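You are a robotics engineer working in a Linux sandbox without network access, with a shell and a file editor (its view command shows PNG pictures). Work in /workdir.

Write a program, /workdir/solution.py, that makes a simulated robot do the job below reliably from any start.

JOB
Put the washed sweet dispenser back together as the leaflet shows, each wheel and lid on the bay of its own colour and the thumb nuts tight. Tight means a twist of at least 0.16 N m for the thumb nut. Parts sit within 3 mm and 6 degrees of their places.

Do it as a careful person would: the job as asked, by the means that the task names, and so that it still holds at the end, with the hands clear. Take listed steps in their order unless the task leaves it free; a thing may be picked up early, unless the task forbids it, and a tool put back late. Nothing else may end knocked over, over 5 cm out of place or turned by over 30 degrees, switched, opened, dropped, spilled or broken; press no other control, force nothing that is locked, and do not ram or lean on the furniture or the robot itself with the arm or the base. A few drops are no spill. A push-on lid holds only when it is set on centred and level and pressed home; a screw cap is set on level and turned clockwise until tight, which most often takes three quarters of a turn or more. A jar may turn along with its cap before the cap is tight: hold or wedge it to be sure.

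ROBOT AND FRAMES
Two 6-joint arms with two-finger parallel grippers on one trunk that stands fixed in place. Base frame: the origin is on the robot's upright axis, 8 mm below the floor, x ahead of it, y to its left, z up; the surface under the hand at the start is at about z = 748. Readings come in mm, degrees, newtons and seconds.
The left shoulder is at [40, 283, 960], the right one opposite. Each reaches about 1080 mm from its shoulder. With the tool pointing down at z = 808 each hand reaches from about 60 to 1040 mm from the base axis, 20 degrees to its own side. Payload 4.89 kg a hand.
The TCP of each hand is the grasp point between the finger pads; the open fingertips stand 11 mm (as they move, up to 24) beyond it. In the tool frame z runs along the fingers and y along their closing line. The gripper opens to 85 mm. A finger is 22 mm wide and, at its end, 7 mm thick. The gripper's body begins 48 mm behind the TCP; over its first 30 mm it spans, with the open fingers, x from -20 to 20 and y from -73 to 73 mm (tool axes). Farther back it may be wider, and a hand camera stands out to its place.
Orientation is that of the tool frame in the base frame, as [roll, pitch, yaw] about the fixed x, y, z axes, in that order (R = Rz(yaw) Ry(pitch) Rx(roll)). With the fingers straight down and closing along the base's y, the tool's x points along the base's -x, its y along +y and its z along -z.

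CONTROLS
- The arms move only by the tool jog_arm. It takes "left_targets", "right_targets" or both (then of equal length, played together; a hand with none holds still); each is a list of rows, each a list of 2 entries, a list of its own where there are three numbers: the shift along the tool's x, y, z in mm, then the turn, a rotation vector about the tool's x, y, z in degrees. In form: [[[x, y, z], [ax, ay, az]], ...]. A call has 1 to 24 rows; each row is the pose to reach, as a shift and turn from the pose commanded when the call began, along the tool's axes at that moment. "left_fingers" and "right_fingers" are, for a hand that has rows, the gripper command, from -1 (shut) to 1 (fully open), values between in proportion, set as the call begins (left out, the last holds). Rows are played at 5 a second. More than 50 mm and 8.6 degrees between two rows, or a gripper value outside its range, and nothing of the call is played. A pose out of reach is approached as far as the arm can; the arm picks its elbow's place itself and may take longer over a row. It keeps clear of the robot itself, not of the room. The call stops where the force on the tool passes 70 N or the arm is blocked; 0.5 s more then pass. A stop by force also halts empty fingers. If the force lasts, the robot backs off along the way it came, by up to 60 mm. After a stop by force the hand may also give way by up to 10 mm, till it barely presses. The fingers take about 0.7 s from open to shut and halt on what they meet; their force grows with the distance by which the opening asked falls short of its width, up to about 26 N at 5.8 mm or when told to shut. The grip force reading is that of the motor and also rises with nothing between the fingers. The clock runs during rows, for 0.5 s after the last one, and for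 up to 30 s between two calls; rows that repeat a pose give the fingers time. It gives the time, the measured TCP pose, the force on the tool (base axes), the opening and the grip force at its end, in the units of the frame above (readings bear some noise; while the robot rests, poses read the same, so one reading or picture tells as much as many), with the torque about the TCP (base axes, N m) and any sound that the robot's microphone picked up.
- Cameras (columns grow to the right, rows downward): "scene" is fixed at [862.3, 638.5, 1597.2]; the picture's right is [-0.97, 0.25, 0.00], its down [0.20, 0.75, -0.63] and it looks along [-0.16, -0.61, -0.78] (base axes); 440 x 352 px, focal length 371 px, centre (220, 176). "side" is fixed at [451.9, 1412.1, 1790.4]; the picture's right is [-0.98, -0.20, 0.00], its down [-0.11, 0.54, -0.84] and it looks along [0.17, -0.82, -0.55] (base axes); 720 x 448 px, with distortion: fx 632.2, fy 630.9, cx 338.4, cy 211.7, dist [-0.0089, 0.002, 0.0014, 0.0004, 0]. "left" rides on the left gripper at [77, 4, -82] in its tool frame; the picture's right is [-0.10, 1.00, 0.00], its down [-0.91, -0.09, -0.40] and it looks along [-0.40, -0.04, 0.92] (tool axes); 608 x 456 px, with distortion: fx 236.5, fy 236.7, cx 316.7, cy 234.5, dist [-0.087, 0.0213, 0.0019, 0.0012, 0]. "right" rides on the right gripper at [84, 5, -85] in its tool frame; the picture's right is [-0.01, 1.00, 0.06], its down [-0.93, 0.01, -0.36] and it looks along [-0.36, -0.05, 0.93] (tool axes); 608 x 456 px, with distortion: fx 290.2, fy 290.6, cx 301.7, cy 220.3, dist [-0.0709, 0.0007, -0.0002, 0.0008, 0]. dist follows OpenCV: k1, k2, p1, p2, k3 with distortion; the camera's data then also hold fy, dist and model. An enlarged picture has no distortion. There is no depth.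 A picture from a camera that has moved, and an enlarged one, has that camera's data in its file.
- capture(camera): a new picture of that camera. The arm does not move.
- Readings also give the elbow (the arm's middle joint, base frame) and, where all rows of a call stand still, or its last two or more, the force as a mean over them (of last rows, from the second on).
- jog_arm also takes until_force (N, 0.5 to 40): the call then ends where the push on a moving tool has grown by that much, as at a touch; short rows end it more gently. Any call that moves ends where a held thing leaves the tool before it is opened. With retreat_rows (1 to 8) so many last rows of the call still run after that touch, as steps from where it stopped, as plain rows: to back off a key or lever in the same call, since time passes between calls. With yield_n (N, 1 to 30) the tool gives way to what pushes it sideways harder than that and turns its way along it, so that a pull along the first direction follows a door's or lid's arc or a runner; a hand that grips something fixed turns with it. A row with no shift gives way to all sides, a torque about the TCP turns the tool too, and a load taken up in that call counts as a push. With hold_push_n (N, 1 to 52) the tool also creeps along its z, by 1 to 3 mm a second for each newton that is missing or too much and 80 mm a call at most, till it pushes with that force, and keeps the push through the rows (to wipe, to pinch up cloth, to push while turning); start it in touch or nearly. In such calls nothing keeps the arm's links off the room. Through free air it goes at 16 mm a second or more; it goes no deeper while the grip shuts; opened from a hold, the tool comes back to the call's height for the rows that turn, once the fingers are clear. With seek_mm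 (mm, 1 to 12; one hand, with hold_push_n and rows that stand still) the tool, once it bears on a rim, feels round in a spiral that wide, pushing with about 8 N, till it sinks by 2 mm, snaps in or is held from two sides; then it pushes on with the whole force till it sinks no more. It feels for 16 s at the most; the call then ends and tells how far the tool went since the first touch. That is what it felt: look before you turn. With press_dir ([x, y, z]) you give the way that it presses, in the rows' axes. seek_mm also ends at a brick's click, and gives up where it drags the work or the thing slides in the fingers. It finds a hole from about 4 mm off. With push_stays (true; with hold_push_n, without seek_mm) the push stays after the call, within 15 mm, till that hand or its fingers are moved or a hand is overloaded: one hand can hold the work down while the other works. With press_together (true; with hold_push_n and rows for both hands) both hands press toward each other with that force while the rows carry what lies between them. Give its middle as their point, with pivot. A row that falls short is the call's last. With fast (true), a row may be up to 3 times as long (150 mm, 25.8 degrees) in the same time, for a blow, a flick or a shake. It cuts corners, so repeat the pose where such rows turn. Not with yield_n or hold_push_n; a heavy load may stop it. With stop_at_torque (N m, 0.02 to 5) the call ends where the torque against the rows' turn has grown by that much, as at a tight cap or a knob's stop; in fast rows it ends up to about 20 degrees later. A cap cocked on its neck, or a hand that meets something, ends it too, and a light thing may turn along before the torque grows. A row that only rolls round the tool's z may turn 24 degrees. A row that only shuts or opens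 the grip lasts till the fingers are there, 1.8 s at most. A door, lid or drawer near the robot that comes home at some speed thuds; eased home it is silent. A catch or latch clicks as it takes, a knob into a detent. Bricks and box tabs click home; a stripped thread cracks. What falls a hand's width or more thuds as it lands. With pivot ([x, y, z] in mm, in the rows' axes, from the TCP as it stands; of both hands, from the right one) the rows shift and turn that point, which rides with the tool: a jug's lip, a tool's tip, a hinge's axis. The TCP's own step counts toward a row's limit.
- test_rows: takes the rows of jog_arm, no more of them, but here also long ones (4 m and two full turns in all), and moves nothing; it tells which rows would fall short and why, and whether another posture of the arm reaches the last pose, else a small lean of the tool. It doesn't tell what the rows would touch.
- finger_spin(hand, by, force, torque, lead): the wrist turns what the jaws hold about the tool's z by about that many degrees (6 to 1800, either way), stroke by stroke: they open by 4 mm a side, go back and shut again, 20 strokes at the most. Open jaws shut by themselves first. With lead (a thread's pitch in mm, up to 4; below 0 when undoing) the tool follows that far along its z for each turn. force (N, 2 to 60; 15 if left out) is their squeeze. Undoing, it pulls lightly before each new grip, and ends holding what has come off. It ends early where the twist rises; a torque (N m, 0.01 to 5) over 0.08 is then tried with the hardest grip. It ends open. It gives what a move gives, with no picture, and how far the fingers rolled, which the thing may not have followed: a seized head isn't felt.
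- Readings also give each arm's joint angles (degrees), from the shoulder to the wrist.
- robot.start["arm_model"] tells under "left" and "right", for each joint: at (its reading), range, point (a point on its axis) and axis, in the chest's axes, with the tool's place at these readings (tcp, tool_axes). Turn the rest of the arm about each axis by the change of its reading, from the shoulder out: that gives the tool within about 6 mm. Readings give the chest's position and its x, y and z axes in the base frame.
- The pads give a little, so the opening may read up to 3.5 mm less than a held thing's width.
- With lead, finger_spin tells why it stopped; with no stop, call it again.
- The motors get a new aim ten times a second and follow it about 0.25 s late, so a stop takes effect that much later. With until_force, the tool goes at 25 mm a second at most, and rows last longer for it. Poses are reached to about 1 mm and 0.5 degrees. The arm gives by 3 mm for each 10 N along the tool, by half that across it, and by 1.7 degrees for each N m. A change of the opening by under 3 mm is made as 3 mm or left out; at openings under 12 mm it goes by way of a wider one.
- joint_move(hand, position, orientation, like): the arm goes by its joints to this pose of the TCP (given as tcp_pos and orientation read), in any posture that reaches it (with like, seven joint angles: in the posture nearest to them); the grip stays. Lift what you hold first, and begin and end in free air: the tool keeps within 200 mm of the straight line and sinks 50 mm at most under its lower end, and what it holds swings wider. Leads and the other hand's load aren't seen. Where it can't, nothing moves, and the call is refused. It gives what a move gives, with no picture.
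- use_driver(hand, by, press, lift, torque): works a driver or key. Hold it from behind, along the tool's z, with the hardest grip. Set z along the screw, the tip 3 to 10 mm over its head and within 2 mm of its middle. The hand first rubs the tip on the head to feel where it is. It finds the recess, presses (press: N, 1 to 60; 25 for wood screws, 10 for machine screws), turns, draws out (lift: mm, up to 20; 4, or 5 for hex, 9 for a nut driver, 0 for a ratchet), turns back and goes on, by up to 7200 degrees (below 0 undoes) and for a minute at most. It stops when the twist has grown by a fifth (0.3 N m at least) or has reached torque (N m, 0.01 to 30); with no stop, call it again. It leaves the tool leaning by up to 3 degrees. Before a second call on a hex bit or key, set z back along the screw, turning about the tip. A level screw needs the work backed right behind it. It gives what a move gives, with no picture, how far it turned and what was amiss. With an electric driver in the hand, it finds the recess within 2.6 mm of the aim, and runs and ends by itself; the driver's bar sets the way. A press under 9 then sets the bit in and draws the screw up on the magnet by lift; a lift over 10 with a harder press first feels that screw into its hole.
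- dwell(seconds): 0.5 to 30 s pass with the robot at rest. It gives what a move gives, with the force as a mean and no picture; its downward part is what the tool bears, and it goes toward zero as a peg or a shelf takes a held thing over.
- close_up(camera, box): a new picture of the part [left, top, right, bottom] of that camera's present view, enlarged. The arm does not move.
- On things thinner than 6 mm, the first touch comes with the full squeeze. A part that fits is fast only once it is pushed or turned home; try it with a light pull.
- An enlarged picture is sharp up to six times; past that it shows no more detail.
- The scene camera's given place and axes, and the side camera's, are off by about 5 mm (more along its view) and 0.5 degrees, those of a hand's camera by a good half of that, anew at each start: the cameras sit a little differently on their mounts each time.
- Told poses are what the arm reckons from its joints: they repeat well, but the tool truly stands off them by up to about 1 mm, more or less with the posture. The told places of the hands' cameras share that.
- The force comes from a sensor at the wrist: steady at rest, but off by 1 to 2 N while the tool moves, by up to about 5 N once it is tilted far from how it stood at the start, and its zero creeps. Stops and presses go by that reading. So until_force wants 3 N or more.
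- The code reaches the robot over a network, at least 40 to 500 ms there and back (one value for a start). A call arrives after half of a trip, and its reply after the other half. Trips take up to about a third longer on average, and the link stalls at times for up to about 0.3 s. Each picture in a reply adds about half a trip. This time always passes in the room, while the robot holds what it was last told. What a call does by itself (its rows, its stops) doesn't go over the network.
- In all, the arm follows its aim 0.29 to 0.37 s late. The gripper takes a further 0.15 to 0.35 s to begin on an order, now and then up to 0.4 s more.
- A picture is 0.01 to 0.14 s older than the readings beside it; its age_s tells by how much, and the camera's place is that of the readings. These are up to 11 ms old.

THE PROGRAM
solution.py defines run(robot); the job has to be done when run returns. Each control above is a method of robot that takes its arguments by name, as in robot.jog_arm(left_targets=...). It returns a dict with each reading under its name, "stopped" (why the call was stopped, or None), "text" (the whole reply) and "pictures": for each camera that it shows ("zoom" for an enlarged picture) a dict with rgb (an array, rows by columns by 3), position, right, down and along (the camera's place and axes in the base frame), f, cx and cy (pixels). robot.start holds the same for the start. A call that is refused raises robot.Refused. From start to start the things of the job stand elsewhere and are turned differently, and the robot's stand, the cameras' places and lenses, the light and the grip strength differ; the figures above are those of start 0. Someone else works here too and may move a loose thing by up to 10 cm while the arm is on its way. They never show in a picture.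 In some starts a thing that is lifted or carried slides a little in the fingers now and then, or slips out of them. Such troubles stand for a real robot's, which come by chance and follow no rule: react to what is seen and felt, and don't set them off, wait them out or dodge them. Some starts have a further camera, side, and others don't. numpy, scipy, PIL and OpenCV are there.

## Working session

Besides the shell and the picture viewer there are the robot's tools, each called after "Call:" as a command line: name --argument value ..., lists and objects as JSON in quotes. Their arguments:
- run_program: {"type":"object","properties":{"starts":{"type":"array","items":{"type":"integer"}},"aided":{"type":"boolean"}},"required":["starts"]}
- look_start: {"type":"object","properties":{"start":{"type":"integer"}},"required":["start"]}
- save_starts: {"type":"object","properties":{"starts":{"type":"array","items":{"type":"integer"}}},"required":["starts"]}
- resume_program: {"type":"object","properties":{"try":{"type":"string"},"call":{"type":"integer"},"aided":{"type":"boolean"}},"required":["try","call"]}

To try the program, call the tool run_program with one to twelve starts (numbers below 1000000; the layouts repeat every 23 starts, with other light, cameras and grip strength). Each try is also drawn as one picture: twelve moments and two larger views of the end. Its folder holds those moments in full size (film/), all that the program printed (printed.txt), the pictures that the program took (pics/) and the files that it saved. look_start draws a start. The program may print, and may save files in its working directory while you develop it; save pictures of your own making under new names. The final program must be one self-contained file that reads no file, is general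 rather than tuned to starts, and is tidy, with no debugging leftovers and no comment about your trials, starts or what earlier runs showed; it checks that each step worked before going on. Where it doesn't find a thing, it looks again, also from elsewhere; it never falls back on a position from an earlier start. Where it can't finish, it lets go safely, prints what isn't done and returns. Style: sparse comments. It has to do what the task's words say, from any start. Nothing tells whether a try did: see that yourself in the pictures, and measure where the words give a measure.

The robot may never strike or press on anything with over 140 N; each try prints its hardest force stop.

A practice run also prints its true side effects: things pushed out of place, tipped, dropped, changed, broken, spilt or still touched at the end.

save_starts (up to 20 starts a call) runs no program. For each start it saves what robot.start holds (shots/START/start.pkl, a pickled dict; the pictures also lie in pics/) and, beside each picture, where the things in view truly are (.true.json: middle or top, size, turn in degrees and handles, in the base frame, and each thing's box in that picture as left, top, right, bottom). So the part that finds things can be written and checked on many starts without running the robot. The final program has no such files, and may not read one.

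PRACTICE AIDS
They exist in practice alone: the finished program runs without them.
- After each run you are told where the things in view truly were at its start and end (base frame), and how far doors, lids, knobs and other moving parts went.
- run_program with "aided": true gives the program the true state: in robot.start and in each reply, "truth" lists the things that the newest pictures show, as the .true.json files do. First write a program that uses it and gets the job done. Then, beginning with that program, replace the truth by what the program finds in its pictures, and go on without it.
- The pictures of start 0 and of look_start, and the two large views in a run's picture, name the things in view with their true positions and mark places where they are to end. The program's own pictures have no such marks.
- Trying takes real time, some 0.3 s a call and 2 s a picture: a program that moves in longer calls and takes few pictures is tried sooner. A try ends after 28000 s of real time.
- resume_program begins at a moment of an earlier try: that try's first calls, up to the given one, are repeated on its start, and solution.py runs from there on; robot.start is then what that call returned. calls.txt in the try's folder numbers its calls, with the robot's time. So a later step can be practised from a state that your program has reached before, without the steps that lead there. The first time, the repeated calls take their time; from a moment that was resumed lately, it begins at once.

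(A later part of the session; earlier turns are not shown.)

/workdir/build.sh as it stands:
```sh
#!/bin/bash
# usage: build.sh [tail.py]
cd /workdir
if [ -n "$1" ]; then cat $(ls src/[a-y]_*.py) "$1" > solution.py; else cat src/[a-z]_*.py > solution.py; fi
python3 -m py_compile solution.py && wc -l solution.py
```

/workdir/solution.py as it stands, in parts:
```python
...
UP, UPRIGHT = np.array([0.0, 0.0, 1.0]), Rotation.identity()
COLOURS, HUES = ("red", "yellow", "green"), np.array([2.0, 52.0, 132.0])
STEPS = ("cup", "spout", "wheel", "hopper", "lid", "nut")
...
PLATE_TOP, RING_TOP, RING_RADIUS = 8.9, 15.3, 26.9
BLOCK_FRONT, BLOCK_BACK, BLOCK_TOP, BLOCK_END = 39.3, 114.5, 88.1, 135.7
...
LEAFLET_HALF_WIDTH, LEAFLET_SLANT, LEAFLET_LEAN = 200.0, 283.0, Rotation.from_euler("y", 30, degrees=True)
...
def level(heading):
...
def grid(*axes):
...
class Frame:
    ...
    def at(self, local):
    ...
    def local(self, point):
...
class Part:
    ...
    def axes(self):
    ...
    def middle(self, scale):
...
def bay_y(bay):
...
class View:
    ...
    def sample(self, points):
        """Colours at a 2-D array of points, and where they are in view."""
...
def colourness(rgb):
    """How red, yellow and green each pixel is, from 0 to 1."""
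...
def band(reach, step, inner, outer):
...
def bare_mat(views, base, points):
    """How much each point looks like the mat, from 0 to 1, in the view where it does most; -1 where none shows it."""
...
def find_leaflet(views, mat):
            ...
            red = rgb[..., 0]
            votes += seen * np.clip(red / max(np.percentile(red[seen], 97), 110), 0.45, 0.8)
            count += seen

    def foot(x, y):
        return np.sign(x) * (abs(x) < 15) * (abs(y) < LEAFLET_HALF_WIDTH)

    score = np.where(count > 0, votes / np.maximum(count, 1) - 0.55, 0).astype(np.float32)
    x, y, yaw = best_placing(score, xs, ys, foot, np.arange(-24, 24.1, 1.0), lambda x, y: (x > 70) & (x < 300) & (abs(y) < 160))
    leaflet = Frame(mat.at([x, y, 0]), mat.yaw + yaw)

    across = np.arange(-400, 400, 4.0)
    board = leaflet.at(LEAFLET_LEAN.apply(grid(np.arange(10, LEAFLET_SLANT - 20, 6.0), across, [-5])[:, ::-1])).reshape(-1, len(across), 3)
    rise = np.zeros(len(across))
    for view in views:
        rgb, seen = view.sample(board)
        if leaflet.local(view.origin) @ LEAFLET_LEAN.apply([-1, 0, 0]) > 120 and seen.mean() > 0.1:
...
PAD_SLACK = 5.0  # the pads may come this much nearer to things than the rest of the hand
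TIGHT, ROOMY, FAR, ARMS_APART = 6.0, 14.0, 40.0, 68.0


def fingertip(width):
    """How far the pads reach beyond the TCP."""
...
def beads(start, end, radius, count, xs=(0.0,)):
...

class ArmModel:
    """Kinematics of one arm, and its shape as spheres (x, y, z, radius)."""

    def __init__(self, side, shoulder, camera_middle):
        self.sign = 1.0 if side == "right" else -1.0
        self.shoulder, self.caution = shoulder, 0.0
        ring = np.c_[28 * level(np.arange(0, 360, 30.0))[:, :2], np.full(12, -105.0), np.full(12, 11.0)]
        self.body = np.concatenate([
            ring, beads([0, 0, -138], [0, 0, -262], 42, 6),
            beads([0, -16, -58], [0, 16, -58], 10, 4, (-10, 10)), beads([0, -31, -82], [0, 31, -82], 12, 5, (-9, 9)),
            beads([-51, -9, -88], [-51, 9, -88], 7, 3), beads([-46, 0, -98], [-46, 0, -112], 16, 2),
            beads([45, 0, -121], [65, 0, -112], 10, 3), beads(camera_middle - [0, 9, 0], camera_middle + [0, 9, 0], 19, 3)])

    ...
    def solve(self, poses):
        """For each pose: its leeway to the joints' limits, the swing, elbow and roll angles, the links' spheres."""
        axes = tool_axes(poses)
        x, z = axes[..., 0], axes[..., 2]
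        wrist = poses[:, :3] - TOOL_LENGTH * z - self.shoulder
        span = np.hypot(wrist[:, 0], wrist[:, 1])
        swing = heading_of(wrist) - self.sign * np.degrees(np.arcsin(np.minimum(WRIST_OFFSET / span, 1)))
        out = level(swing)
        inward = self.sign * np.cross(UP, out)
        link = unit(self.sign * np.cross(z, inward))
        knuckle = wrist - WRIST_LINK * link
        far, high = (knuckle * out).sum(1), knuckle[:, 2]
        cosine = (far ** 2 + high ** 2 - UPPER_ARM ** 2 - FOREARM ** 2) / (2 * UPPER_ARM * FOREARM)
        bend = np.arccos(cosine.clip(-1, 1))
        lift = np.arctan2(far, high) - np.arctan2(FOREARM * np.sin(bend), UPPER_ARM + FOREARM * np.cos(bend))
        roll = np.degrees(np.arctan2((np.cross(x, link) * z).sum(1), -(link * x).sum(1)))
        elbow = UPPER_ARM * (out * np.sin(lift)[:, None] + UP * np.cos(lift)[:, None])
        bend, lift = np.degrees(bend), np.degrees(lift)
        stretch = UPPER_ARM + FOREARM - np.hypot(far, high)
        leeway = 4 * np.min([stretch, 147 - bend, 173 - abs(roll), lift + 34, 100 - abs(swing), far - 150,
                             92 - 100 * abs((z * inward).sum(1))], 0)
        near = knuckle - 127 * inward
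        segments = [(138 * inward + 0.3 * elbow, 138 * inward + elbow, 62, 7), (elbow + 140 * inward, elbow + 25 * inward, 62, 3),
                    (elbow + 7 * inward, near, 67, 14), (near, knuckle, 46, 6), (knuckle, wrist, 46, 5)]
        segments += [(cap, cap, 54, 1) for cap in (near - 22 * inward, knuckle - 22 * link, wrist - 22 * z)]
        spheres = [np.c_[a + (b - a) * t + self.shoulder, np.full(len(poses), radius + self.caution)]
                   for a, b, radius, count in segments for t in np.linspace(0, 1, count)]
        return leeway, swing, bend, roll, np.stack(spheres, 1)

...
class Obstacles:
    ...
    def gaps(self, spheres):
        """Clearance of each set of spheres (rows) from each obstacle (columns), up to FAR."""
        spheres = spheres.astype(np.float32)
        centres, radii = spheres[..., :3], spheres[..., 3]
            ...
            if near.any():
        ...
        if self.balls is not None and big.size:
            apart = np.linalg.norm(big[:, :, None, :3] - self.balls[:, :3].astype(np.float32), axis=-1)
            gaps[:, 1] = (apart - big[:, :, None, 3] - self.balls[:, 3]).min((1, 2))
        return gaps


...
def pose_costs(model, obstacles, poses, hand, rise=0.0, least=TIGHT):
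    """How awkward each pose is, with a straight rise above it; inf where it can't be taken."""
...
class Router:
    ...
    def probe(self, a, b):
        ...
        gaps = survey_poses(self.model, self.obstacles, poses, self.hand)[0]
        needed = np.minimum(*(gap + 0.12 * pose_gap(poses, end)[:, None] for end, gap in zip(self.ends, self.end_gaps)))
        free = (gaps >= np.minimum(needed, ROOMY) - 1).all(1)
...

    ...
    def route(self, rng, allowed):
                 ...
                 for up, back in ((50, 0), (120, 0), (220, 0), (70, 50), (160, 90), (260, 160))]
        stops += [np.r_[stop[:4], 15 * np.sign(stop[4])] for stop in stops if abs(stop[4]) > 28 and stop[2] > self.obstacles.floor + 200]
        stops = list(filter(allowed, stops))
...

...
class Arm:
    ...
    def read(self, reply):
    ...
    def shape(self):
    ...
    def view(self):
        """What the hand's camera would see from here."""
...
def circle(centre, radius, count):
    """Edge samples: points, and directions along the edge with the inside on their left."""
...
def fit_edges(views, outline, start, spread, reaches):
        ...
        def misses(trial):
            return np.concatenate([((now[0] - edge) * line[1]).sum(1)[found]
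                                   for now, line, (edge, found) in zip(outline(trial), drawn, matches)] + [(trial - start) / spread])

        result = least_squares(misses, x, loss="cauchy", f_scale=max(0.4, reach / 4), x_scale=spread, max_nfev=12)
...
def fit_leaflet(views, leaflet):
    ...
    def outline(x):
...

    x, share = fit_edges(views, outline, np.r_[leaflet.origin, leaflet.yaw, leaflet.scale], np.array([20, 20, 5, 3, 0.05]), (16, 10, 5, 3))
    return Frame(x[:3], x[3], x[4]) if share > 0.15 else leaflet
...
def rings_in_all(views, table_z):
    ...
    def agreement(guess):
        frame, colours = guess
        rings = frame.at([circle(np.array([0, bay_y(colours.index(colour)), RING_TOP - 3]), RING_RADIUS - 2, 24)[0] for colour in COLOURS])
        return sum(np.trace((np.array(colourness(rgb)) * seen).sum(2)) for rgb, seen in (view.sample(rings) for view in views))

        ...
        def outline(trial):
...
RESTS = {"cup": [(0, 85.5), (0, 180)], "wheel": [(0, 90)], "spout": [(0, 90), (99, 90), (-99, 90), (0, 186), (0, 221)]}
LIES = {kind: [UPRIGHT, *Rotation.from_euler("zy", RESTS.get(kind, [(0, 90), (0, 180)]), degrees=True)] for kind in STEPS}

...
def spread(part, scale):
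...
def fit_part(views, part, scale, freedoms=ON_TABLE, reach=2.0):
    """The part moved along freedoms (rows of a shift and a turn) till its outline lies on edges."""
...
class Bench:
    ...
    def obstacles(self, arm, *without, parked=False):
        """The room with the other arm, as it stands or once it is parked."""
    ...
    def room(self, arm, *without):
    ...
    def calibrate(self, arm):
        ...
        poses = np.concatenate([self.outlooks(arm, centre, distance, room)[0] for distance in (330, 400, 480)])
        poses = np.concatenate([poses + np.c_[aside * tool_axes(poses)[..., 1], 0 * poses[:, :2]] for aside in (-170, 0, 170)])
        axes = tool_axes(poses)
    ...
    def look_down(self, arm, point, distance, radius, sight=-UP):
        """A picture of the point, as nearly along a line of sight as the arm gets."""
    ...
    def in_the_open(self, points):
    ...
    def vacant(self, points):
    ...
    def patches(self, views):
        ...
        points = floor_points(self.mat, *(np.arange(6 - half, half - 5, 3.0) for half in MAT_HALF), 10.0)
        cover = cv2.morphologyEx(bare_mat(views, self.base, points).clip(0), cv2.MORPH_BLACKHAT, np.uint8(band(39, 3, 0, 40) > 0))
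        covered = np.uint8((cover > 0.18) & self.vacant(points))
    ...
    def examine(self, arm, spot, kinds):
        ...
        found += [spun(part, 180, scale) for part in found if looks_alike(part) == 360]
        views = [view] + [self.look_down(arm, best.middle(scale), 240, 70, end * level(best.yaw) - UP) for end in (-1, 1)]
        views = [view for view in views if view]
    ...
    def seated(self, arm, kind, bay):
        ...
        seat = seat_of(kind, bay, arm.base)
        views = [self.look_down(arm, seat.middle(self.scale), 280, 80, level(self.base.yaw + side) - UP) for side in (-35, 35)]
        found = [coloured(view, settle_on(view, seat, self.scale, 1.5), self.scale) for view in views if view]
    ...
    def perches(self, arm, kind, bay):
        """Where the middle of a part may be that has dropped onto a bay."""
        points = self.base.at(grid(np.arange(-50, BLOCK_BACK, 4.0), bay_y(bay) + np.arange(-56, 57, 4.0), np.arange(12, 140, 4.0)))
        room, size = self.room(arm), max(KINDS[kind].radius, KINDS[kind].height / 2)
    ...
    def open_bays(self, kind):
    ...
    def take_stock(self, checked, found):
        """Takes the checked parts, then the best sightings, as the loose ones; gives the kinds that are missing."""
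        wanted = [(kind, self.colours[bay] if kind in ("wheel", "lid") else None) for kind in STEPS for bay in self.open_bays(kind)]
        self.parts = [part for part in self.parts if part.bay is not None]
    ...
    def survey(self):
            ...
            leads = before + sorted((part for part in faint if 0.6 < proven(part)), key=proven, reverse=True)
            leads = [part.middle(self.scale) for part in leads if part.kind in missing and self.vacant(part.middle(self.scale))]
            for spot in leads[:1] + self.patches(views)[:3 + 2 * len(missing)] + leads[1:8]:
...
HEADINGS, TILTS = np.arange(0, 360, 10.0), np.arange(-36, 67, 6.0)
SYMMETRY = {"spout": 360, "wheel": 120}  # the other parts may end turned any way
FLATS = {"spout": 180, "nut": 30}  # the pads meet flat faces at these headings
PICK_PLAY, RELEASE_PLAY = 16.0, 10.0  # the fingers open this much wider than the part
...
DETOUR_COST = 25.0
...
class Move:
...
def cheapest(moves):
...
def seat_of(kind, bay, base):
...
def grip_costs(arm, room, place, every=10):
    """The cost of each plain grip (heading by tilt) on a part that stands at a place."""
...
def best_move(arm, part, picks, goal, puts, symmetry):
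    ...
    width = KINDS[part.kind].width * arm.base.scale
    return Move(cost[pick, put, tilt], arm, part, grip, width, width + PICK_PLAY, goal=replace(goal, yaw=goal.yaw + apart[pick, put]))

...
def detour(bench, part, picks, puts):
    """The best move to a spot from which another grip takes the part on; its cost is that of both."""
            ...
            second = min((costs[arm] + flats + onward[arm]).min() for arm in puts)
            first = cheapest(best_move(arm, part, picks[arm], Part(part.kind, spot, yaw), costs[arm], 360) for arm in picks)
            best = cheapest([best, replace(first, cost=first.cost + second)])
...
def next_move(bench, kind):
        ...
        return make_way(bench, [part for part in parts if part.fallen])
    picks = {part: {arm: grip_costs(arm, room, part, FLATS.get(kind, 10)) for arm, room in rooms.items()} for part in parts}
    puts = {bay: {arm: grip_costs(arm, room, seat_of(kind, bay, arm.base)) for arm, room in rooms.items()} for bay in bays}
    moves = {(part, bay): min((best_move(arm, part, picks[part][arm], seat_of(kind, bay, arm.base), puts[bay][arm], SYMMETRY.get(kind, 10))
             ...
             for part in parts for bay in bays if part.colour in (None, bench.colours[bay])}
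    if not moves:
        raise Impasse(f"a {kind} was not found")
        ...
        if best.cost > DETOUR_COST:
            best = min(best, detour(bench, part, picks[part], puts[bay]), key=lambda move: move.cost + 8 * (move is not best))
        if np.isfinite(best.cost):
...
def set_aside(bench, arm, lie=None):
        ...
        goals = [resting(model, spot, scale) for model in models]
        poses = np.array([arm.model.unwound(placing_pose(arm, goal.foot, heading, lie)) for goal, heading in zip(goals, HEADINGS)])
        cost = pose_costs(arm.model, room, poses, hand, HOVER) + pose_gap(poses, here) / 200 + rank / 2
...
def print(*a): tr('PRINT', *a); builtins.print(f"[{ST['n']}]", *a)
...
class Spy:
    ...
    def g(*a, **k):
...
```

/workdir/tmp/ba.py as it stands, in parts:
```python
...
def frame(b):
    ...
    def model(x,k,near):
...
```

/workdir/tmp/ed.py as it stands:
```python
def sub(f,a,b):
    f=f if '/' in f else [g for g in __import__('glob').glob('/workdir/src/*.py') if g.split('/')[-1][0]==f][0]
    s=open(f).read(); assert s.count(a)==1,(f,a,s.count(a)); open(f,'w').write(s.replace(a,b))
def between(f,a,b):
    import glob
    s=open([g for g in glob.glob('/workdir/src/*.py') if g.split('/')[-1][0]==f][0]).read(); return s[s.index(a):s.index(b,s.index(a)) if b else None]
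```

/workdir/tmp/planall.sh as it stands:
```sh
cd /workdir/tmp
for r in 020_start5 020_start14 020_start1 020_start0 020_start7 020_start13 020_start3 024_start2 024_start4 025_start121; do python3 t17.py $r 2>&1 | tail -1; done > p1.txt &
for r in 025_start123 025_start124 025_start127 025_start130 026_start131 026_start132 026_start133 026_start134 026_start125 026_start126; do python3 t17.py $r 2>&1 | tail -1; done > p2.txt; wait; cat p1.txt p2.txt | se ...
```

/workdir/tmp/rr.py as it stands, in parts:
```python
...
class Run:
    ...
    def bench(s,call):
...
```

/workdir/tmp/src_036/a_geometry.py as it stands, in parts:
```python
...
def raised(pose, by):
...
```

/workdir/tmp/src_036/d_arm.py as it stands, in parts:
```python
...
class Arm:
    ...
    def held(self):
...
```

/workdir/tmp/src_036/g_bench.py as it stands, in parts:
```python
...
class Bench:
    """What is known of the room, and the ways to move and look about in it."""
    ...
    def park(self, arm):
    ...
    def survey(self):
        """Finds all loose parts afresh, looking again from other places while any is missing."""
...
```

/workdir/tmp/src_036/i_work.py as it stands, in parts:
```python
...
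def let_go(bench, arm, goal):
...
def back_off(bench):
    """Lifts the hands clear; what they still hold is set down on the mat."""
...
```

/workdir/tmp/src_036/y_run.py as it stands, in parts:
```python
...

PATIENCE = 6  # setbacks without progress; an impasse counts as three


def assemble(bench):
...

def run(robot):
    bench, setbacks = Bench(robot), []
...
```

```bash
cd /workdir && ./build.sh && cp solution.py tmp/before_fmt.py && cat > tmp/e28.py <<'EOF'
from ed import *
import glob
def cut(f, tail, head_anchor=None, indent=None):
    """break the (unique) long line just before `tail`; align with the innermost open bracket"""
    p=[g for g in glob.glob('/workdir/src/*.py') if g.split('/')[-1][0]==f][0]
    L=open(p).read().split('\n'); idx=[i for i,l in enumerate(L) if len(l)>120 and tail in l]; assert len(idx)==1,(f,tail,idx)
    l=L[idx[0]]; k=l.index(tail); st=[]
    for j,c in enumerate(l[:k]):
        if c in '([{': st.append(j)
        elif c in ')]}' and st: st.pop()
    n=indent if indent is not None else st[-1]+1
    L[idx[0]:idx[0]+1]=[l[:k].rstrip(), ' '*n+l[k:]]
    open(p,'w').write('\n'.join(L))
cut('b','lambda x, y: (x > 70)')
cut('c','beads(camera_middle - [0, 9, 0]',indent=12)
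cut('c','(elbow + 140 * inward')
cut('c','for end, gap in zip(self.ends')
cut('c','if abs(stop[4]) > 28')
cut('e','np.array([20, 20, 5, 3, 0.05])')
cut('e','for colour in COLOURS]')
cut('e','for rgb, seen in (view.sample(rings)')
cut('f','for kind in STEPS}')
cut('g','for end in (-1, 1)]')
cut('g','for side in (-35, 35)]')
cut('g','np.arange(12, 140, 4.0)')
cut('g','for kind in STEPS for bay in self.open_bays(kind)]')
cut('g','if part.kind in missing and self.vacant')
cut('g','for aside in (-170, 0, 170)')
cut('g','np.uint8(band(39')
cut('g','for spot in nothing') if 0 else 0
cut('h','goal=replace(goal, yaw=goal.yaw + apart')
cut('h','for arm in picks)')
cut('h','for part in parts}')
cut('h','for bay in bays}')
cut('h','key=lambda move: move.cost + 8')
cut('i','for goal, heading in zip(goals, HEADINGS)')
EOF
cd tmp && python3 e28.py; cd .. && ./build.sh && python3 - <<'EOF'
import ast
print(ast.dump(ast.parse(open('/workdir/solution.py').read()))==ast.dump(ast.parse(open('/workdir/tmp/before_fmt.py').read())))
EOF
awk 'length>120 {print FILENAME":"FNR": "$0}' src/*.py
```

```text
2008 solution.py
2011 solution.py
True
src/b_views.py:205:     board = leaflet.at(LEAFLET_LEAN.apply(grid(np.arange(10, LEAFLET_SLANT - 20, 6.0), across, [-5])[:, ::-1])).reshape(-1, len(across), 3)
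src/b_views.py:215:     return fit_leaflet(views, Frame(leaflet.at([0, (across[left] + across[right]) / 2, 0]), leaflet.yaw, widths[right, left]))
src/c_space.py:137:     """Clearances of poses from the floor, each obstacle, the arm itself and the end of its reach; the elbow and roll angles."""
src/c_space.py:144:         own = np.linalg.norm(big[:, :, None, :3] - links[:, None, :24, :3], axis=-1) - big[:, :, None, 3] - links[:, None, :24, 3]
src/c_space.py:177:         """The leg from a to b, and how many of its poses are free; near its ends the way may be as narrow as they are."""
src/c_space.py:225:         stops += [np.r_[stop[:4], 15 * np.sign(stop[4])] for stop in stops if abs(stop[4]) > 28 and stop[2] > self.obstacles.floor + 200]
src/e_fit.py:61:                                    for now, line, (edge, found) in zip(outline(trial), drawn, matches)] + [(trial - start) / spread])
src/e_fit.py:78:     x, share = fit_edges(views, outline, np.r_[leaflet.origin, leaflet.yaw, leaflet.scale], np.array([20, 20, 5, 3, 0.05]), (16, 10, 5, 3))
src/e_fit.py:109:         rings = frame.at([circle(np.array([0, bay_y(colours.index(colour)), RING_TOP - 3]), RING_RADIUS - 2, 24)[0] for colour in COLOURS])
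src/e_fit.py:110:         return sum(np.trace((np.array(colourness(rgb)) * seen).sum(2)) for rgb, seen in (view.sample(rings) for view in views))
src/f_parts.py:21: LIES = {kind: [UPRIGHT, *Rotation.from_euler("zy", RESTS.get(kind, [(0, 90), (0, 180)]), degrees=True)] for kind in STEPS}
src/f_parts.py:148:     return (np.stack([*colourness(rgb), dark, rgb[..., 0] > 205], -1) * seen[..., None]).sum(1) / np.maximum(seen.sum(1), 1)[:, None]
src/f_parts.py:262:     slid = fit_part([view], replace(trials[turn], foot=trials[turn].foot + slides[slide] @ [x, z]), scale, freedoms, 1.5)
src/g_bench.py:93:         x, y, z = grid(np.arange(270, 451, 30.0), arm.model.shoulder[1] * np.arange(0.7, 1.4, 0.1), [self.table + 470]).T
src/g_bench.py:117:         poses = np.concatenate([poses + np.c_[aside * tool_axes(poses)[..., 1], 0 * poses[:, :2]] for aside in (-170, 0, 170)])
src/g_bench.py:121:         usable = (pose_costs(arm.model, room, poses, arm.shape(), least=ROOMY + 4) < 6) & (local[:, 0] < 0.2) & (local[:, 2] > 0.68)
src/g_bench.py:169:         return np.all([np.linalg.norm((points - part.middle(self.scale))[..., :2], axis=-1) > spread(part, self.scale) + 6
src/g_bench.py:175:         cover = cv2.morphologyEx(bare_mat(views, self.base, points).clip(0), cv2.MORPH_BLACKHAT, np.uint8(band(39, 3, 0, 40) > 0))
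src/g_bench.py:193:         views = [view] + [self.look_down(arm, best.middle(scale), 240, 70, end * level(best.yaw) - UP) for end in (-1, 1)]
src/g_bench.py:228:         views = [self.look_down(arm, seat.middle(self.scale), 280, 80, level(self.base.yaw + side) - UP) for side in (-35, 35)]
src/g_bench.py:230:         return [part for part in found[:1] if min(map(proven, found)) > 0.8 and part.colour in (None, self.colours[bay])]
src/g_bench.py:234:         points = self.base.at(grid(np.arange(-50, BLOCK_BACK, 4.0), bay_y(bay) + np.arange(-56, 57, 4.0), np.arange(12, 140, 4.0)))
src/g_bench.py:236:         here, below = (room.gaps(np.c_[points - drop * UP, np.zeros(len(points))][:, None]).min(1) for drop in (0, size))
src/g_bench.py:241:         sights, found = [lean * level(self.base.yaw + side) - UP for lean, side in ((0.8, -65), (0.9, 0), (0.6, 75))], []
src/g_bench.py:257:         wanted = [(kind, self.colours[bay] if kind in ("wheel", "lid") else None) for kind in STEPS for bay in self.open_bays(kind)]
src/g_bench.py:294:             leads = [part.middle(self.scale) for part in leads if part.kind in missing and self.vacant(part.middle(self.scale))]
src/h_plan.py:101:     return Move(cost[pick, put, tilt], arm, part, grip, width, width + PICK_PLAY, goal=replace(goal, yaw=goal.yaw + apart[pick, put]))
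src/h_plan.py:131:             first = cheapest(best_move(arm, part, picks[arm], Part(part.kind, spot, yaw), costs[arm], 360) for arm in picks)
src/h_plan.py:145:         grips = np.c_[scale * np.array([x, 0, z]) - fingertip(width * scale) * axes[..., 2] - stances[:, 2:] * axes[..., 0], stances[:, :2]]
src/h_plan.py:244:     picks = {part: {arm: grip_costs(arm, room, part, FLATS.get(kind, 10)) for arm, room in rooms.items()} for part in parts}
src/h_plan.py:245:     puts = {bay: {arm: grip_costs(arm, room, seat_of(kind, bay, arm.base)) for arm, room in rooms.items()} for bay in bays}
src/h_plan.py:246:     moves = {(part, bay): min((best_move(arm, part, picks[part][arm], seat_of(kind, bay, arm.base), puts[bay][arm], SYMMETRY.get(kind, 10))
src/h_plan.py:253:     plan = min(plans, key=lambda plan: sum(min(moves[pair].cost, 2 * DETOUR_COST) if pair in moves else 1e3 for pair in plan))
src/h_plan.py:257:             best = min(best, detour(bench, part, picks[part], puts[bay]), key=lambda move: move.cost + 8 * (move is not best))
src/i_work.py:128:         poses = np.array([arm.model.unwound(placing_pose(arm, goal.foot, heading, lie)) for goal, heading in zip(goals, HEADINGS)])
src/i_work.py:133:             cost += pose_costs(arm.model, room, poses, hand, onward.hover).reshape(len(goals), -1).min(1, initial=DETOUR_COST)Traceback (most recent call last):
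  File "/workdir/tmp/e28.py", line 17, in <module>
    cut('c','for end, gap in zip(self.ends')
    ~~~^^^^^^^^^^^^^^^^^^^^^^^^^^^^^^^^^^^^^
  File "/workdir/tmp/e28.py", line 6, in cut
    L=open(p).read().split('\n'); idx=[i for i,l in enumerate(L) if len(l)>120 and tail in l]; assert len(idx)==1,(f,tail,idx)
                                                                                                      ^^^^^^^^^^^
AssertionError: ('c', 'for end, gap in zip(self.ends', [])
```

```bash
cd /workdir && cat > tmp/e29.py <<'EOF'
from ed import *
exec(open('e28.py').read().split("cut('b'")[0])
sub('b', "    board = leaflet.at(LEAFLET_LEAN.apply(grid(np.arange(10, LEAFLET_SLANT - 20, 6.0), across, [-5])[:, ::-1])).reshape(-1, len(across), 3)\n",
 "    sheet = grid(np.arange(10, LEAFLET_SLANT - 20, 6.0), across, [-5])[:, ::-1]\n    board = leaflet.at(LEAFLET_LEAN.apply(sheet)).reshape(-1, len(across), 3)\n")
sub('b', "    return fit_leaflet(views, Frame(leaflet.at([0, (across[left] + across[right]) / 2, 0]), leaflet.yaw, widths[right, left]))\n",
 "    middle = leaflet.at([0, (across[left] + across[right]) / 2, 0])\n    return fit_leaflet(views, Frame(middle, leaflet.yaw, widths[right, left]))\n")
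sub('c', '"""Clearances of poses from the floor, each obstacle, the arm itself and the end of its reach; the elbow and roll angles."""',
 '"""Clearances from the floor, each obstacle, the arm itself and the end of its reach; elbow and roll angles."""')
sub('c', """        own = np.linalg.norm(big[:, :, None, :3] - links[:, None, :24, :3], axis=-1) - big[:, :, None, 3] - links[:, None, :24, 3]
        gaps[ok] = np.c_[np.minimum(obstacles.gaps(links), obstacles.gaps(held)), own.min((1, 2)) + 6, leeway[ok]]
""", """        own = sphere_gaps(big, links[:, :LONG_LINK_SPHERES]) + 6
        gaps[ok] = np.c_[np.minimum(obstacles.gaps(links), obstacles.gaps(held)), own, leeway[ok]]
""")
sub('c', """            apart = np.linalg.norm(big[:, :, None, :3] - self.balls[:, :3].astype(np.float32), axis=-1)
            gaps[:, 1] = (apart - big[:, :, None, 3] - self.balls[:, 3]).min((1, 2))
""", """            gaps[:, 1] = sphere_gaps(big, self.balls[None].astype(np.float32))
""")
sub('c', "class ArmModel:\n", '''def sphere_gaps(a, b):
    """The least gap between two sets of spheres, row by row."""
    a, b = a[:, :, None], b[:, None]
    return (np.linalg.norm(a[..., :3] - b[..., :3], axis=-1) - a[..., 3] - b[..., 3]).min((1, 2))


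class ArmModel:
''')
sub('c', "TIGHT, ROOMY, FAR, ARMS_APART = 6.0, 14.0, 40.0, 68.0\n", "TIGHT, ROOMY, FAR, ARMS_APART = 6.0, 14.0, 40.0, 68.0\nLONG_LINK_SPHERES = 24\n")
sub('c', '"""The leg from a to b, and how many of its poses are free; near its ends the way may be as narrow as they are."""',
 '"""The leg from a to b and how many of its poses are free. Near its ends a way may be as narrow as they."""')
cut('c','if abs(stop[4]) > 28')
sub('e', """            return np.concatenate([((now[0] - edge) * line[1]).sum(1)[found]
                                   for now, line, (edge, found) in zip(outline(trial), drawn, matches)] + [(trial - start) / spread])
""", """            offsets = [((now[0] - edge) * line[1]).sum(1)[found]
                       for now, line, (edge, found) in zip(outline(trial), drawn, matches)]
            return np.concatenate(offsets + [(trial - start) / spread])
""")
cut('e','np.array([20, 20, 5, 3, 0.05])')
sub('e', """        rings = frame.at([circle(np.array([0, bay_y(colours.index(colour)), RING_TOP - 3]), RING_RADIUS - 2, 24)[0] for colour in COLOURS])
        return sum(np.trace((np.array(colourness(rgb)) * seen).sum(2)) for rgb, seen in (view.sample(rings) for view in views))
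""", """        centres = np.array([[0, bay_y(colours.index(colour)), RING_TOP - 3] for colour in COLOURS])
        rings = frame.at([circle(centre, RING_RADIUS - 2, 24)[0] for centre in centres])
        samples = [view.sample(rings) for view in views]
        return sum(np.trace((np.array(colourness(rgb)) * seen).sum(2)) for rgb, seen in samples)
""")
cut('f','for kind in STEPS}')
sub('f', "    return (np.stack([*colourness(rgb), dark, rgb[..., 0] > 205], -1) * seen[..., None]).sum(1) / np.maximum(seen.sum(1), 1)[:, None]\n",
 "    traits = np.stack([*colourness(rgb), dark, rgb[..., 0] > 205], -1)\n    return (traits * seen[..., None]).sum(1) / np.maximum(seen.sum(1), 1)[:, None]\n")
sub('f', "    slid = fit_part([view], replace(trials[turn], foot=trials[turn].foot + slides[slide] @ [x, z]), scale, freedoms, 1.5)\n",
 "    slid = replace(trials[turn], foot=trials[turn].foot + slides[slide] @ [x, z])\n    slid = fit_part([view], slid, scale, freedoms, 1.5)\n")
sub('g', "        x, y, z = grid(np.arange(270, 451, 30.0), arm.model.shoulder[1] * np.arange(0.7, 1.4, 0.1), [self.table + 470]).T\n",
 "        aside = arm.model.shoulder[1] * np.arange(0.7, 1.4, 0.1)\n        x, y, z = grid(np.arange(270, 451, 30.0), aside, [self.table + 470]).T\n")
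cut('g','for aside in (-170, 0, 170)')
sub('g', "        usable = (pose_costs(arm.model, room, poses, arm.shape(), least=ROOMY + 4) < 6) & (local[:, 0] < 0.2) & (local[:, 2] > 0.68)\n",
 "        usable = pose_costs(arm.model, room, poses, arm.shape(), least=ROOMY + 4) < 6\n        usable &= (local[:, 0] < 0.2) & (local[:, 2] > 0.68)\n")
sub('g', """        return np.all([np.linalg.norm((points - part.middle(self.scale))[..., :2], axis=-1) > spread(part, self.scale) + 6
                       for part in self.parts], 0) & self.in_the_open(points)
""", """        clear = [np.linalg.norm((points - part.middle(self.scale))[..., :2], axis=-1) > spread(part, self.scale) + 6
                 for part in self.parts]
        return np.all(clear, 0) & self.in_the_open(points)
""")
sub('g', "        cover = cv2.morphologyEx(bare_mat(views, self.base, points).clip(0), cv2.MORPH_BLACKHAT, np.uint8(band(39, 3, 0, 40) > 0))\n",
 "        bare = bare_mat(views, self.base, points).clip(0)\n        cover = cv2.morphologyEx(bare, cv2.MORPH_BLACKHAT, np.uint8(band(39, 3, 0, 40) > 0))\n")
sub('g', """        views = [view] + [self.look_down(arm, best.middle(scale), 240, 70, end * level(best.yaw) - UP) for end in (-1, 1)]
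        views = [view for view in views if view]
""", """        ends = [self.look_down(arm, best.middle(scale), 240, 70, end * level(best.yaw) - UP) for end in (-1, 1)]
        views = [view] + [end for end in ends if end]
""")
cut('g','for side in (-35, 35)]')
sub('g', "        return [part for part in found[:1] if min(map(proven, found)) > 0.8 and part.colour in (None, self.colours[bay])]\n",
 "        return [part for part in found[:1]\n                if min(map(proven, found)) > 0.8 and part.colour in (None, self.colours[bay])]\n")
sub('g', """        points = self.base.at(grid(np.arange(-50, BLOCK_BACK, 4.0), bay_y(bay) + np.arange(-56, 57, 4.0), np.arange(12, 140, 4.0)))
""", """        xs, ys, zs = np.arange(-50, BLOCK_BACK, 4.0), bay_y(bay) + np.arange(-56, 57, 4.0), np.arange(12, 140, 4.0)
        points = self.base.at(grid(xs, ys, zs))
""")
sub('g', "        here, below = (room.gaps(np.c_[points - drop * UP, np.zeros(len(points))][:, None]).min(1) for drop in (0, size))\n",
 "        here, below = (room.gaps(np.c_[points - drop * UP, np.zeros(len(points))][:, None]).min(1)\n                       for drop in (0, size))\n")
sub('g', "        sights, found = [lean * level(self.base.yaw + side) - UP for lean, side in ((0.8, -65), (0.9, 0), (0.6, 75))], []\n",
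 "        sights = [lean * level(self.base.yaw + side) - UP for lean, side in ((0.8, -65), (0.9, 0), (0.6, 75))]\n        found = []\n")
cut('g','for kind in STEPS for bay in self.open_bays(kind)]')
sub('g', "            leads = [part.middle(self.scale) for part in leads if part.kind in missing and self.vacant(part.middle(self.scale))]\n",
 "            leads = list(filter(self.vacant, [part.middle(self.scale) for part in leads if part.kind in missing]))\n")
sub('h', "    return Move(cost[pick, put, tilt], arm, part, grip, width, width + PICK_PLAY, goal=replace(goal, yaw=goal.yaw + apart[pick, put]))\n",
 "    goal = replace(goal, yaw=goal.yaw + apart[pick, put])\n    return Move(cost[pick, put, tilt], arm, part, grip, width, width + PICK_PLAY, goal=goal)\n")
sub('h', "            first = cheapest(best_move(arm, part, picks[arm], Part(part.kind, spot, yaw), costs[arm], 360) for arm in picks)\n",
 "            stop = Part(part.kind, spot, yaw)\n            first = cheapest(best_move(arm, part, picks[arm], stop, costs[arm], 360) for arm in picks)\n")
sub('h', "        grips = np.c_[scale * np.array([x, 0, z]) - fingertip(width * scale) * axes[..., 2] - stances[:, 2:] * axes[..., 0], stances[:, :2]]\n",
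 "        tips = scale * np.array([x, 0, z]) - stances[:, 2:] * axes[..., 0]\n        grips = np.c_[tips - fingertip(width * scale) * axes[..., 2], stances[:, :2]]\n")
sub('h', between('h', "    picks = {part: {arm: grip_costs(arm, room, part", "    if not moves:"),
"""    picks = {part: {arm: grip_costs(arm, room, part, FLATS.get(kind, 10)) for arm, room in rooms.items()}
             for part in parts}
    puts = {bay: {arm: grip_costs(arm, room, seat_of(kind, bay, arm.base)) for arm, room in rooms.items()}
            for bay in bays}

    def direct(part, bay):
        options = [best_move(arm, part, picks[part][arm], seat_of(kind, bay, arm.base), puts[bay][arm],
                             SYMMETRY.get(kind, 10)) for arm in rooms]
        return min(options, key=lambda move: move.cost + (move.arm is not bench.busy))

    moves = {(part, bay): direct(part, bay) for part, bay in product(parts, bays)
             if part.colour in (None, bench.colours[bay])}
""")
sub('h', "    plan = min(plans, key=lambda plan: sum(min(moves[pair].cost, 2 * DETOUR_COST) if pair in moves else 1e3 for pair in plan))\n",
 "    prices = {pair: min(move.cost, 2 * DETOUR_COST) for pair, move in moves.items()}\n    plan = min(plans, key=lambda plan: sum(prices.get(pair, 1e3) for pair in plan))\n")
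sub('h', "            best = min(best, detour(bench, part, picks[part], puts[bay]), key=lambda move: move.cost + 8 * (move is not best))\n",
 "            staged = detour(bench, part, picks[part], puts[bay])\n            best = staged if staged.cost + 8 < best.cost else best\n")
cut('i','for goal, heading in zip(goals, HEADINGS)')
sub('i', "            cost += pose_costs(arm.model, room, poses, hand, onward.hover).reshape(len(goals), -1).min(1, initial=DETOUR_COST)\n",
 "            later = pose_costs(arm.model, room, poses, hand, onward.hover).reshape(len(goals), -1)\n            cost += later.min(1, initial=DETOUR_COST)\n")
EOF
cd tmp && python3 e29.py; cd .. && ./build.sh; awk 'length>120 {print FILENAME":"FNR": "$0}' src/*.py; cp tmp/p1.txt tmp/p1_old.txt; cp tmp/p2.txt tmp/p2_old.txt; nproc
python3 - <<'EOF'
import ast,re,builtins
s=open('/workdir/solution.py').read(); t=ast.parse(s)
defs=[n.name for n in ast.walk(t) if isinstance(n,(ast.FunctionDef,ast.ClassDef))]+[x.id for n in t.body if isinstance(n,ast.Assign) for tt in n.targets for x in ast.walk(tt) if isinstance(x,ast.Name)]+[a.asname or a.name for n in t.body if isinstance(n,(ast.Import,ast.ImportFrom)) for a in n.names]
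print('unused', [d for d in defs if len(re.findall(r'\b'+d+r'\b',s))<2])
import symtable
def walk(st):
    for sym in st.get_symbols():
        if sym.is_global() and sym.is_referenced() and sym.get_name() not in defs and not hasattr(builtins,sym.get_name()): print('undefined',st.get_name(),sym.get_name())
        if st.get_type()=='function' and sym.is_local() and not sym.is_referenced() and sym.get_name()!='_' and not any(sym.get_name() in c.get_identifiers() for c in allc(st)): print('unused local',st.get_name(),sym.get_name())
    for c in st.get_children(): walk(c)
def allc(st): return [x for c in st.get_children() for x in [c]+allc(c)]
walk(symtable.symtable(s,'s','exec'))
EOF
```

```text
2052 solution.py
2
unused []
undefined top kind
unused local genexpr .0
unused local colourness total
unused local find_rings seen
unused local find_rings kernel
unused local face_front view
unused local genexpr .0
unused local genexpr .0
unused local beads radius
unused local beads line
unused local genexpr .0
unused local genexpr .0
unused local genexpr .0
unused local genexpr .0
unused local genexpr .0
unused local outline frame
unused local agreement colours
unused local agreement rings
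unused local genexpr .0
unused local calibrate colours
unused local calibrate whole
unused local outline frame
unused local within x
unused local within z
unused local creases rim
unused local creases y
unused local fit_part reach
unused local fit_part pixel
unused local outline trial
unused local settle_on shifts
unused local genexpr .0
unused local find_astray model
unused local tried blur
unused local genexpr .0
unused local genexpr .0
unused local genexpr .0
unused local genexpr .0
unused local genexpr .0
unused local outlooks self
unused local genexpr .0
unused local genexpr .0
unused local examine others
unused local genexpr .0
unused local genexpr .0
unused local seated self
unused local seated seat
unused local genexpr .0
unused local open_bays self
unused local genexpr .0
unused local genexpr .0
unused local survey distance
unused local survey x
unused local genexpr .0
unused local genexpr .0
unused local genexpr .0
unused local genexpr .0
unused local genexpr .0
unused local genexpr .0
unused local detour alike
unused local detour rooms
unused local detour turn
unused local genexpr .0
unused local genexpr .0
unused local genexpr .0
unused local next_move direct
unused local genexpr .0
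unused local direct part
unused local direct bay
unused local genexpr .0
unused local genexpr .0
unused local set_aside spot
unused local free_stroke foot
unused local stroke arm
unused local stroke foot
unused local stroke heading
unused local tighten_by_strokes seat
unused local genexpr .0
```

```bash
cd /workdir && cat > tmp/e30.py <<'EOF'
from ed import *
sub('y', "PATIENCE = 6  # setbacks without progress; an impasse counts as three\n", "PATIENCE = 6  # setbacks without progress; an impasse counts as three\n")
sub('y', between('y', "def run(robot):", None), '''def finish(bench, mishaps):
    """Leaves both hands empty and clear, and says what is not done."""
    with suppress(*mishaps):
        back_off(bench)
    for arm in bench.arms if bench.mat else ():
        with suppress(*mishaps):
            if arm.grasp:
                arm.line(raised(arm.pose, bench.table - arm.position[2]), step=10, until_force=6)
                let_go(bench, arm, arm.held())
            bench.park(arm)
    undone = [f"{kind} of the {bench.colours[bay]} bay" for kind in STEPS for bay in range(3)
              if bay in bench.open_bays(kind) or kind == "nut" and bay not in bench.tight]
    print("Not done: " + ", ".join(undone) + "." if undone else "The dispenser is assembled.")


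def run(robot):
    bench, setbacks, mishaps = Bench(robot), [], (Trouble, robot.Refused, ValueError)
    while not setbacks or setbacks.count(setbacks[-1]) < PATIENCE:
        try:
            back_off(bench)
            bench.survey()
            assemble(bench)
            break
        except mishaps as trouble:
            print(f"Setback: {trouble}.")
            progress = sum(part.bay is not None for part in bench.parts)
            setbacks += [progress] * (3 if isinstance(trouble, Impasse) else 1)
    finish(bench, mishaps)
''')
EOF
cd tmp && python3 e30.py; cd .. && ./build.sh && time bash tmp/planall.sh | cut -c1-200; diff tmp/p1.txt tmp/p1_old.txt | wc -l; diff tmp/p2.txt tmp/p2_old.txt | wc -l
```

```text
2058 solution.py
020_start5 60 h!200.0R-12:0 c!160.0R-42:18 s*L-12:9 w2R30:8 w1R30:9 w0R30:14 l0L-6:3 n0R0:6 n2L0:6 n*L-12:11 n1L0:6
020_start14 56 s2L-12:7 s!345.0L-24:9 w2R60:14 w1R54:13 w0R54:15 l2R6:2 n2R0:6 n0L0:6 n1L-12:26
020_start1 52 s0R-12:6 s!85.0R12:2 s*R6:8 w2L54:10 w*R6:15 w0L54:11 w*R30:16 w1L54:11 l2R6:2 n0R0:6 n2R0:6 n1R0:11
020_start0 80 s1L-12:6 s!350.0R6:7 w2L54:12 w1R54:13 w0R54:21 l1R-6:2 n2R0:6 n1R-18:26 n0L-18:26
020_start7 34 s1R-12:7 w1R54:15 w2R54:16 w0R54:23 l1R6:2 n2R0:6 n1R0:6 n0R0:6
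020_start13 36 s2R-12:7 w2R30:8 w0R30:8 w1R30:11 l0R-6:2 n2L0:6 n0R0:6 n1R0:6
020_start3 37 s2R-12:6 w2R54:11 w0R54:14 w1R54:12 l0R-6:2 n0R0:6 n2R0:9 n*R12:12 n1R0:6
024_start2 41 s2L-12:6 w0L54:10 w2R60:13 w1R54:17 l2R6:2 n2L0:6 n0L0:6 n1L0:6
024_start4 49 s2L-12:7 w0L30:8 w2L30:9 w1L30:12 h0L60:22 n2R0:6 n1R0:11 n0L-18:26
025_start121 32 s0R-12:6 w0L30:9 w1L30:10 w2R54:11 l2R-6:2 n0R0:6 n2R0:6 n1R0:7
025_start123 41 s0R-12:7 s1L-12:11 w2L30:9 w0L30:9 w1R30:11 l1L-18:3 n1R0:6 n2R0:6 n0R-12:26
025_start124 42 s1R-12:6 w2R54:12 w*L48:22 w0L54:12 w*L12:17 w1R54:13 l1L-6:2 n0L0:6 n1L0:6 n2L0:16
025_start127 42 s2L-12:6 w1L30:10 w2L30:12 w0L30:13 l0L6:2 n1L0:6 n2L0:6 n0L0:6
025_start130 39 s0L-12:7 s1L-12:12 w1L30:8 w0L30:8 w2L36:14 l2L-6:3 n0L0:6 n2L0:7 n1R0:7
026_start131 44 s2R-12:6 w0L54:11 w1L54:13 w*R12:15 w2R54:11 l0R-6:2 n1R0:6 n0R0:6 n*R-12:12 n2R0:6
026_start132 46 s0L-12:6 s1L-12:11 w2L54:11 w1L48:15 w*R12:14 w0L54:11 l0L-6:2 n1L0:6 n2L0:6 n0L0:7
026_start133 49 s0R-18:8 w2L30:8 w1L30:10 w0L42:10 l2R-12:3 n0L0:7 n1L0:7 n2L-12:26
026_start134 45 s1R-12:7 w0L30:8 w2L30:8 w*R-18:15 w1L30:9 l0L-12:3 n1L0:6 n2L0:7 n0R0:8
026_start125 40 s1R-12:9 s2R-12:10 w0L30:9 w2R30:9 w1L30:11 l2R-6:3 n1L0:6 n0L0:6 n2L0:6
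026_start126 44 s2L-12:8 s*R-12:10 w2R30:9 w0L30:9 w1L30:12 l0L-6:3 n0L0:7 n2R0:11 n*R-12:12 n1L0:7
22
22
real	8m12.168s
user	14m20.837s
sys	0m36.626s
```

```bash
cd /workdir && for i in 1 2; do diff <(cut -d' ' -f1,3- tmp/p$i.txt) <(cut -d' ' -f1,3- tmp/p${i}_old.txt) | wc -l; done; ./build.sh
```

```text
0
0
2058 solution.py
```

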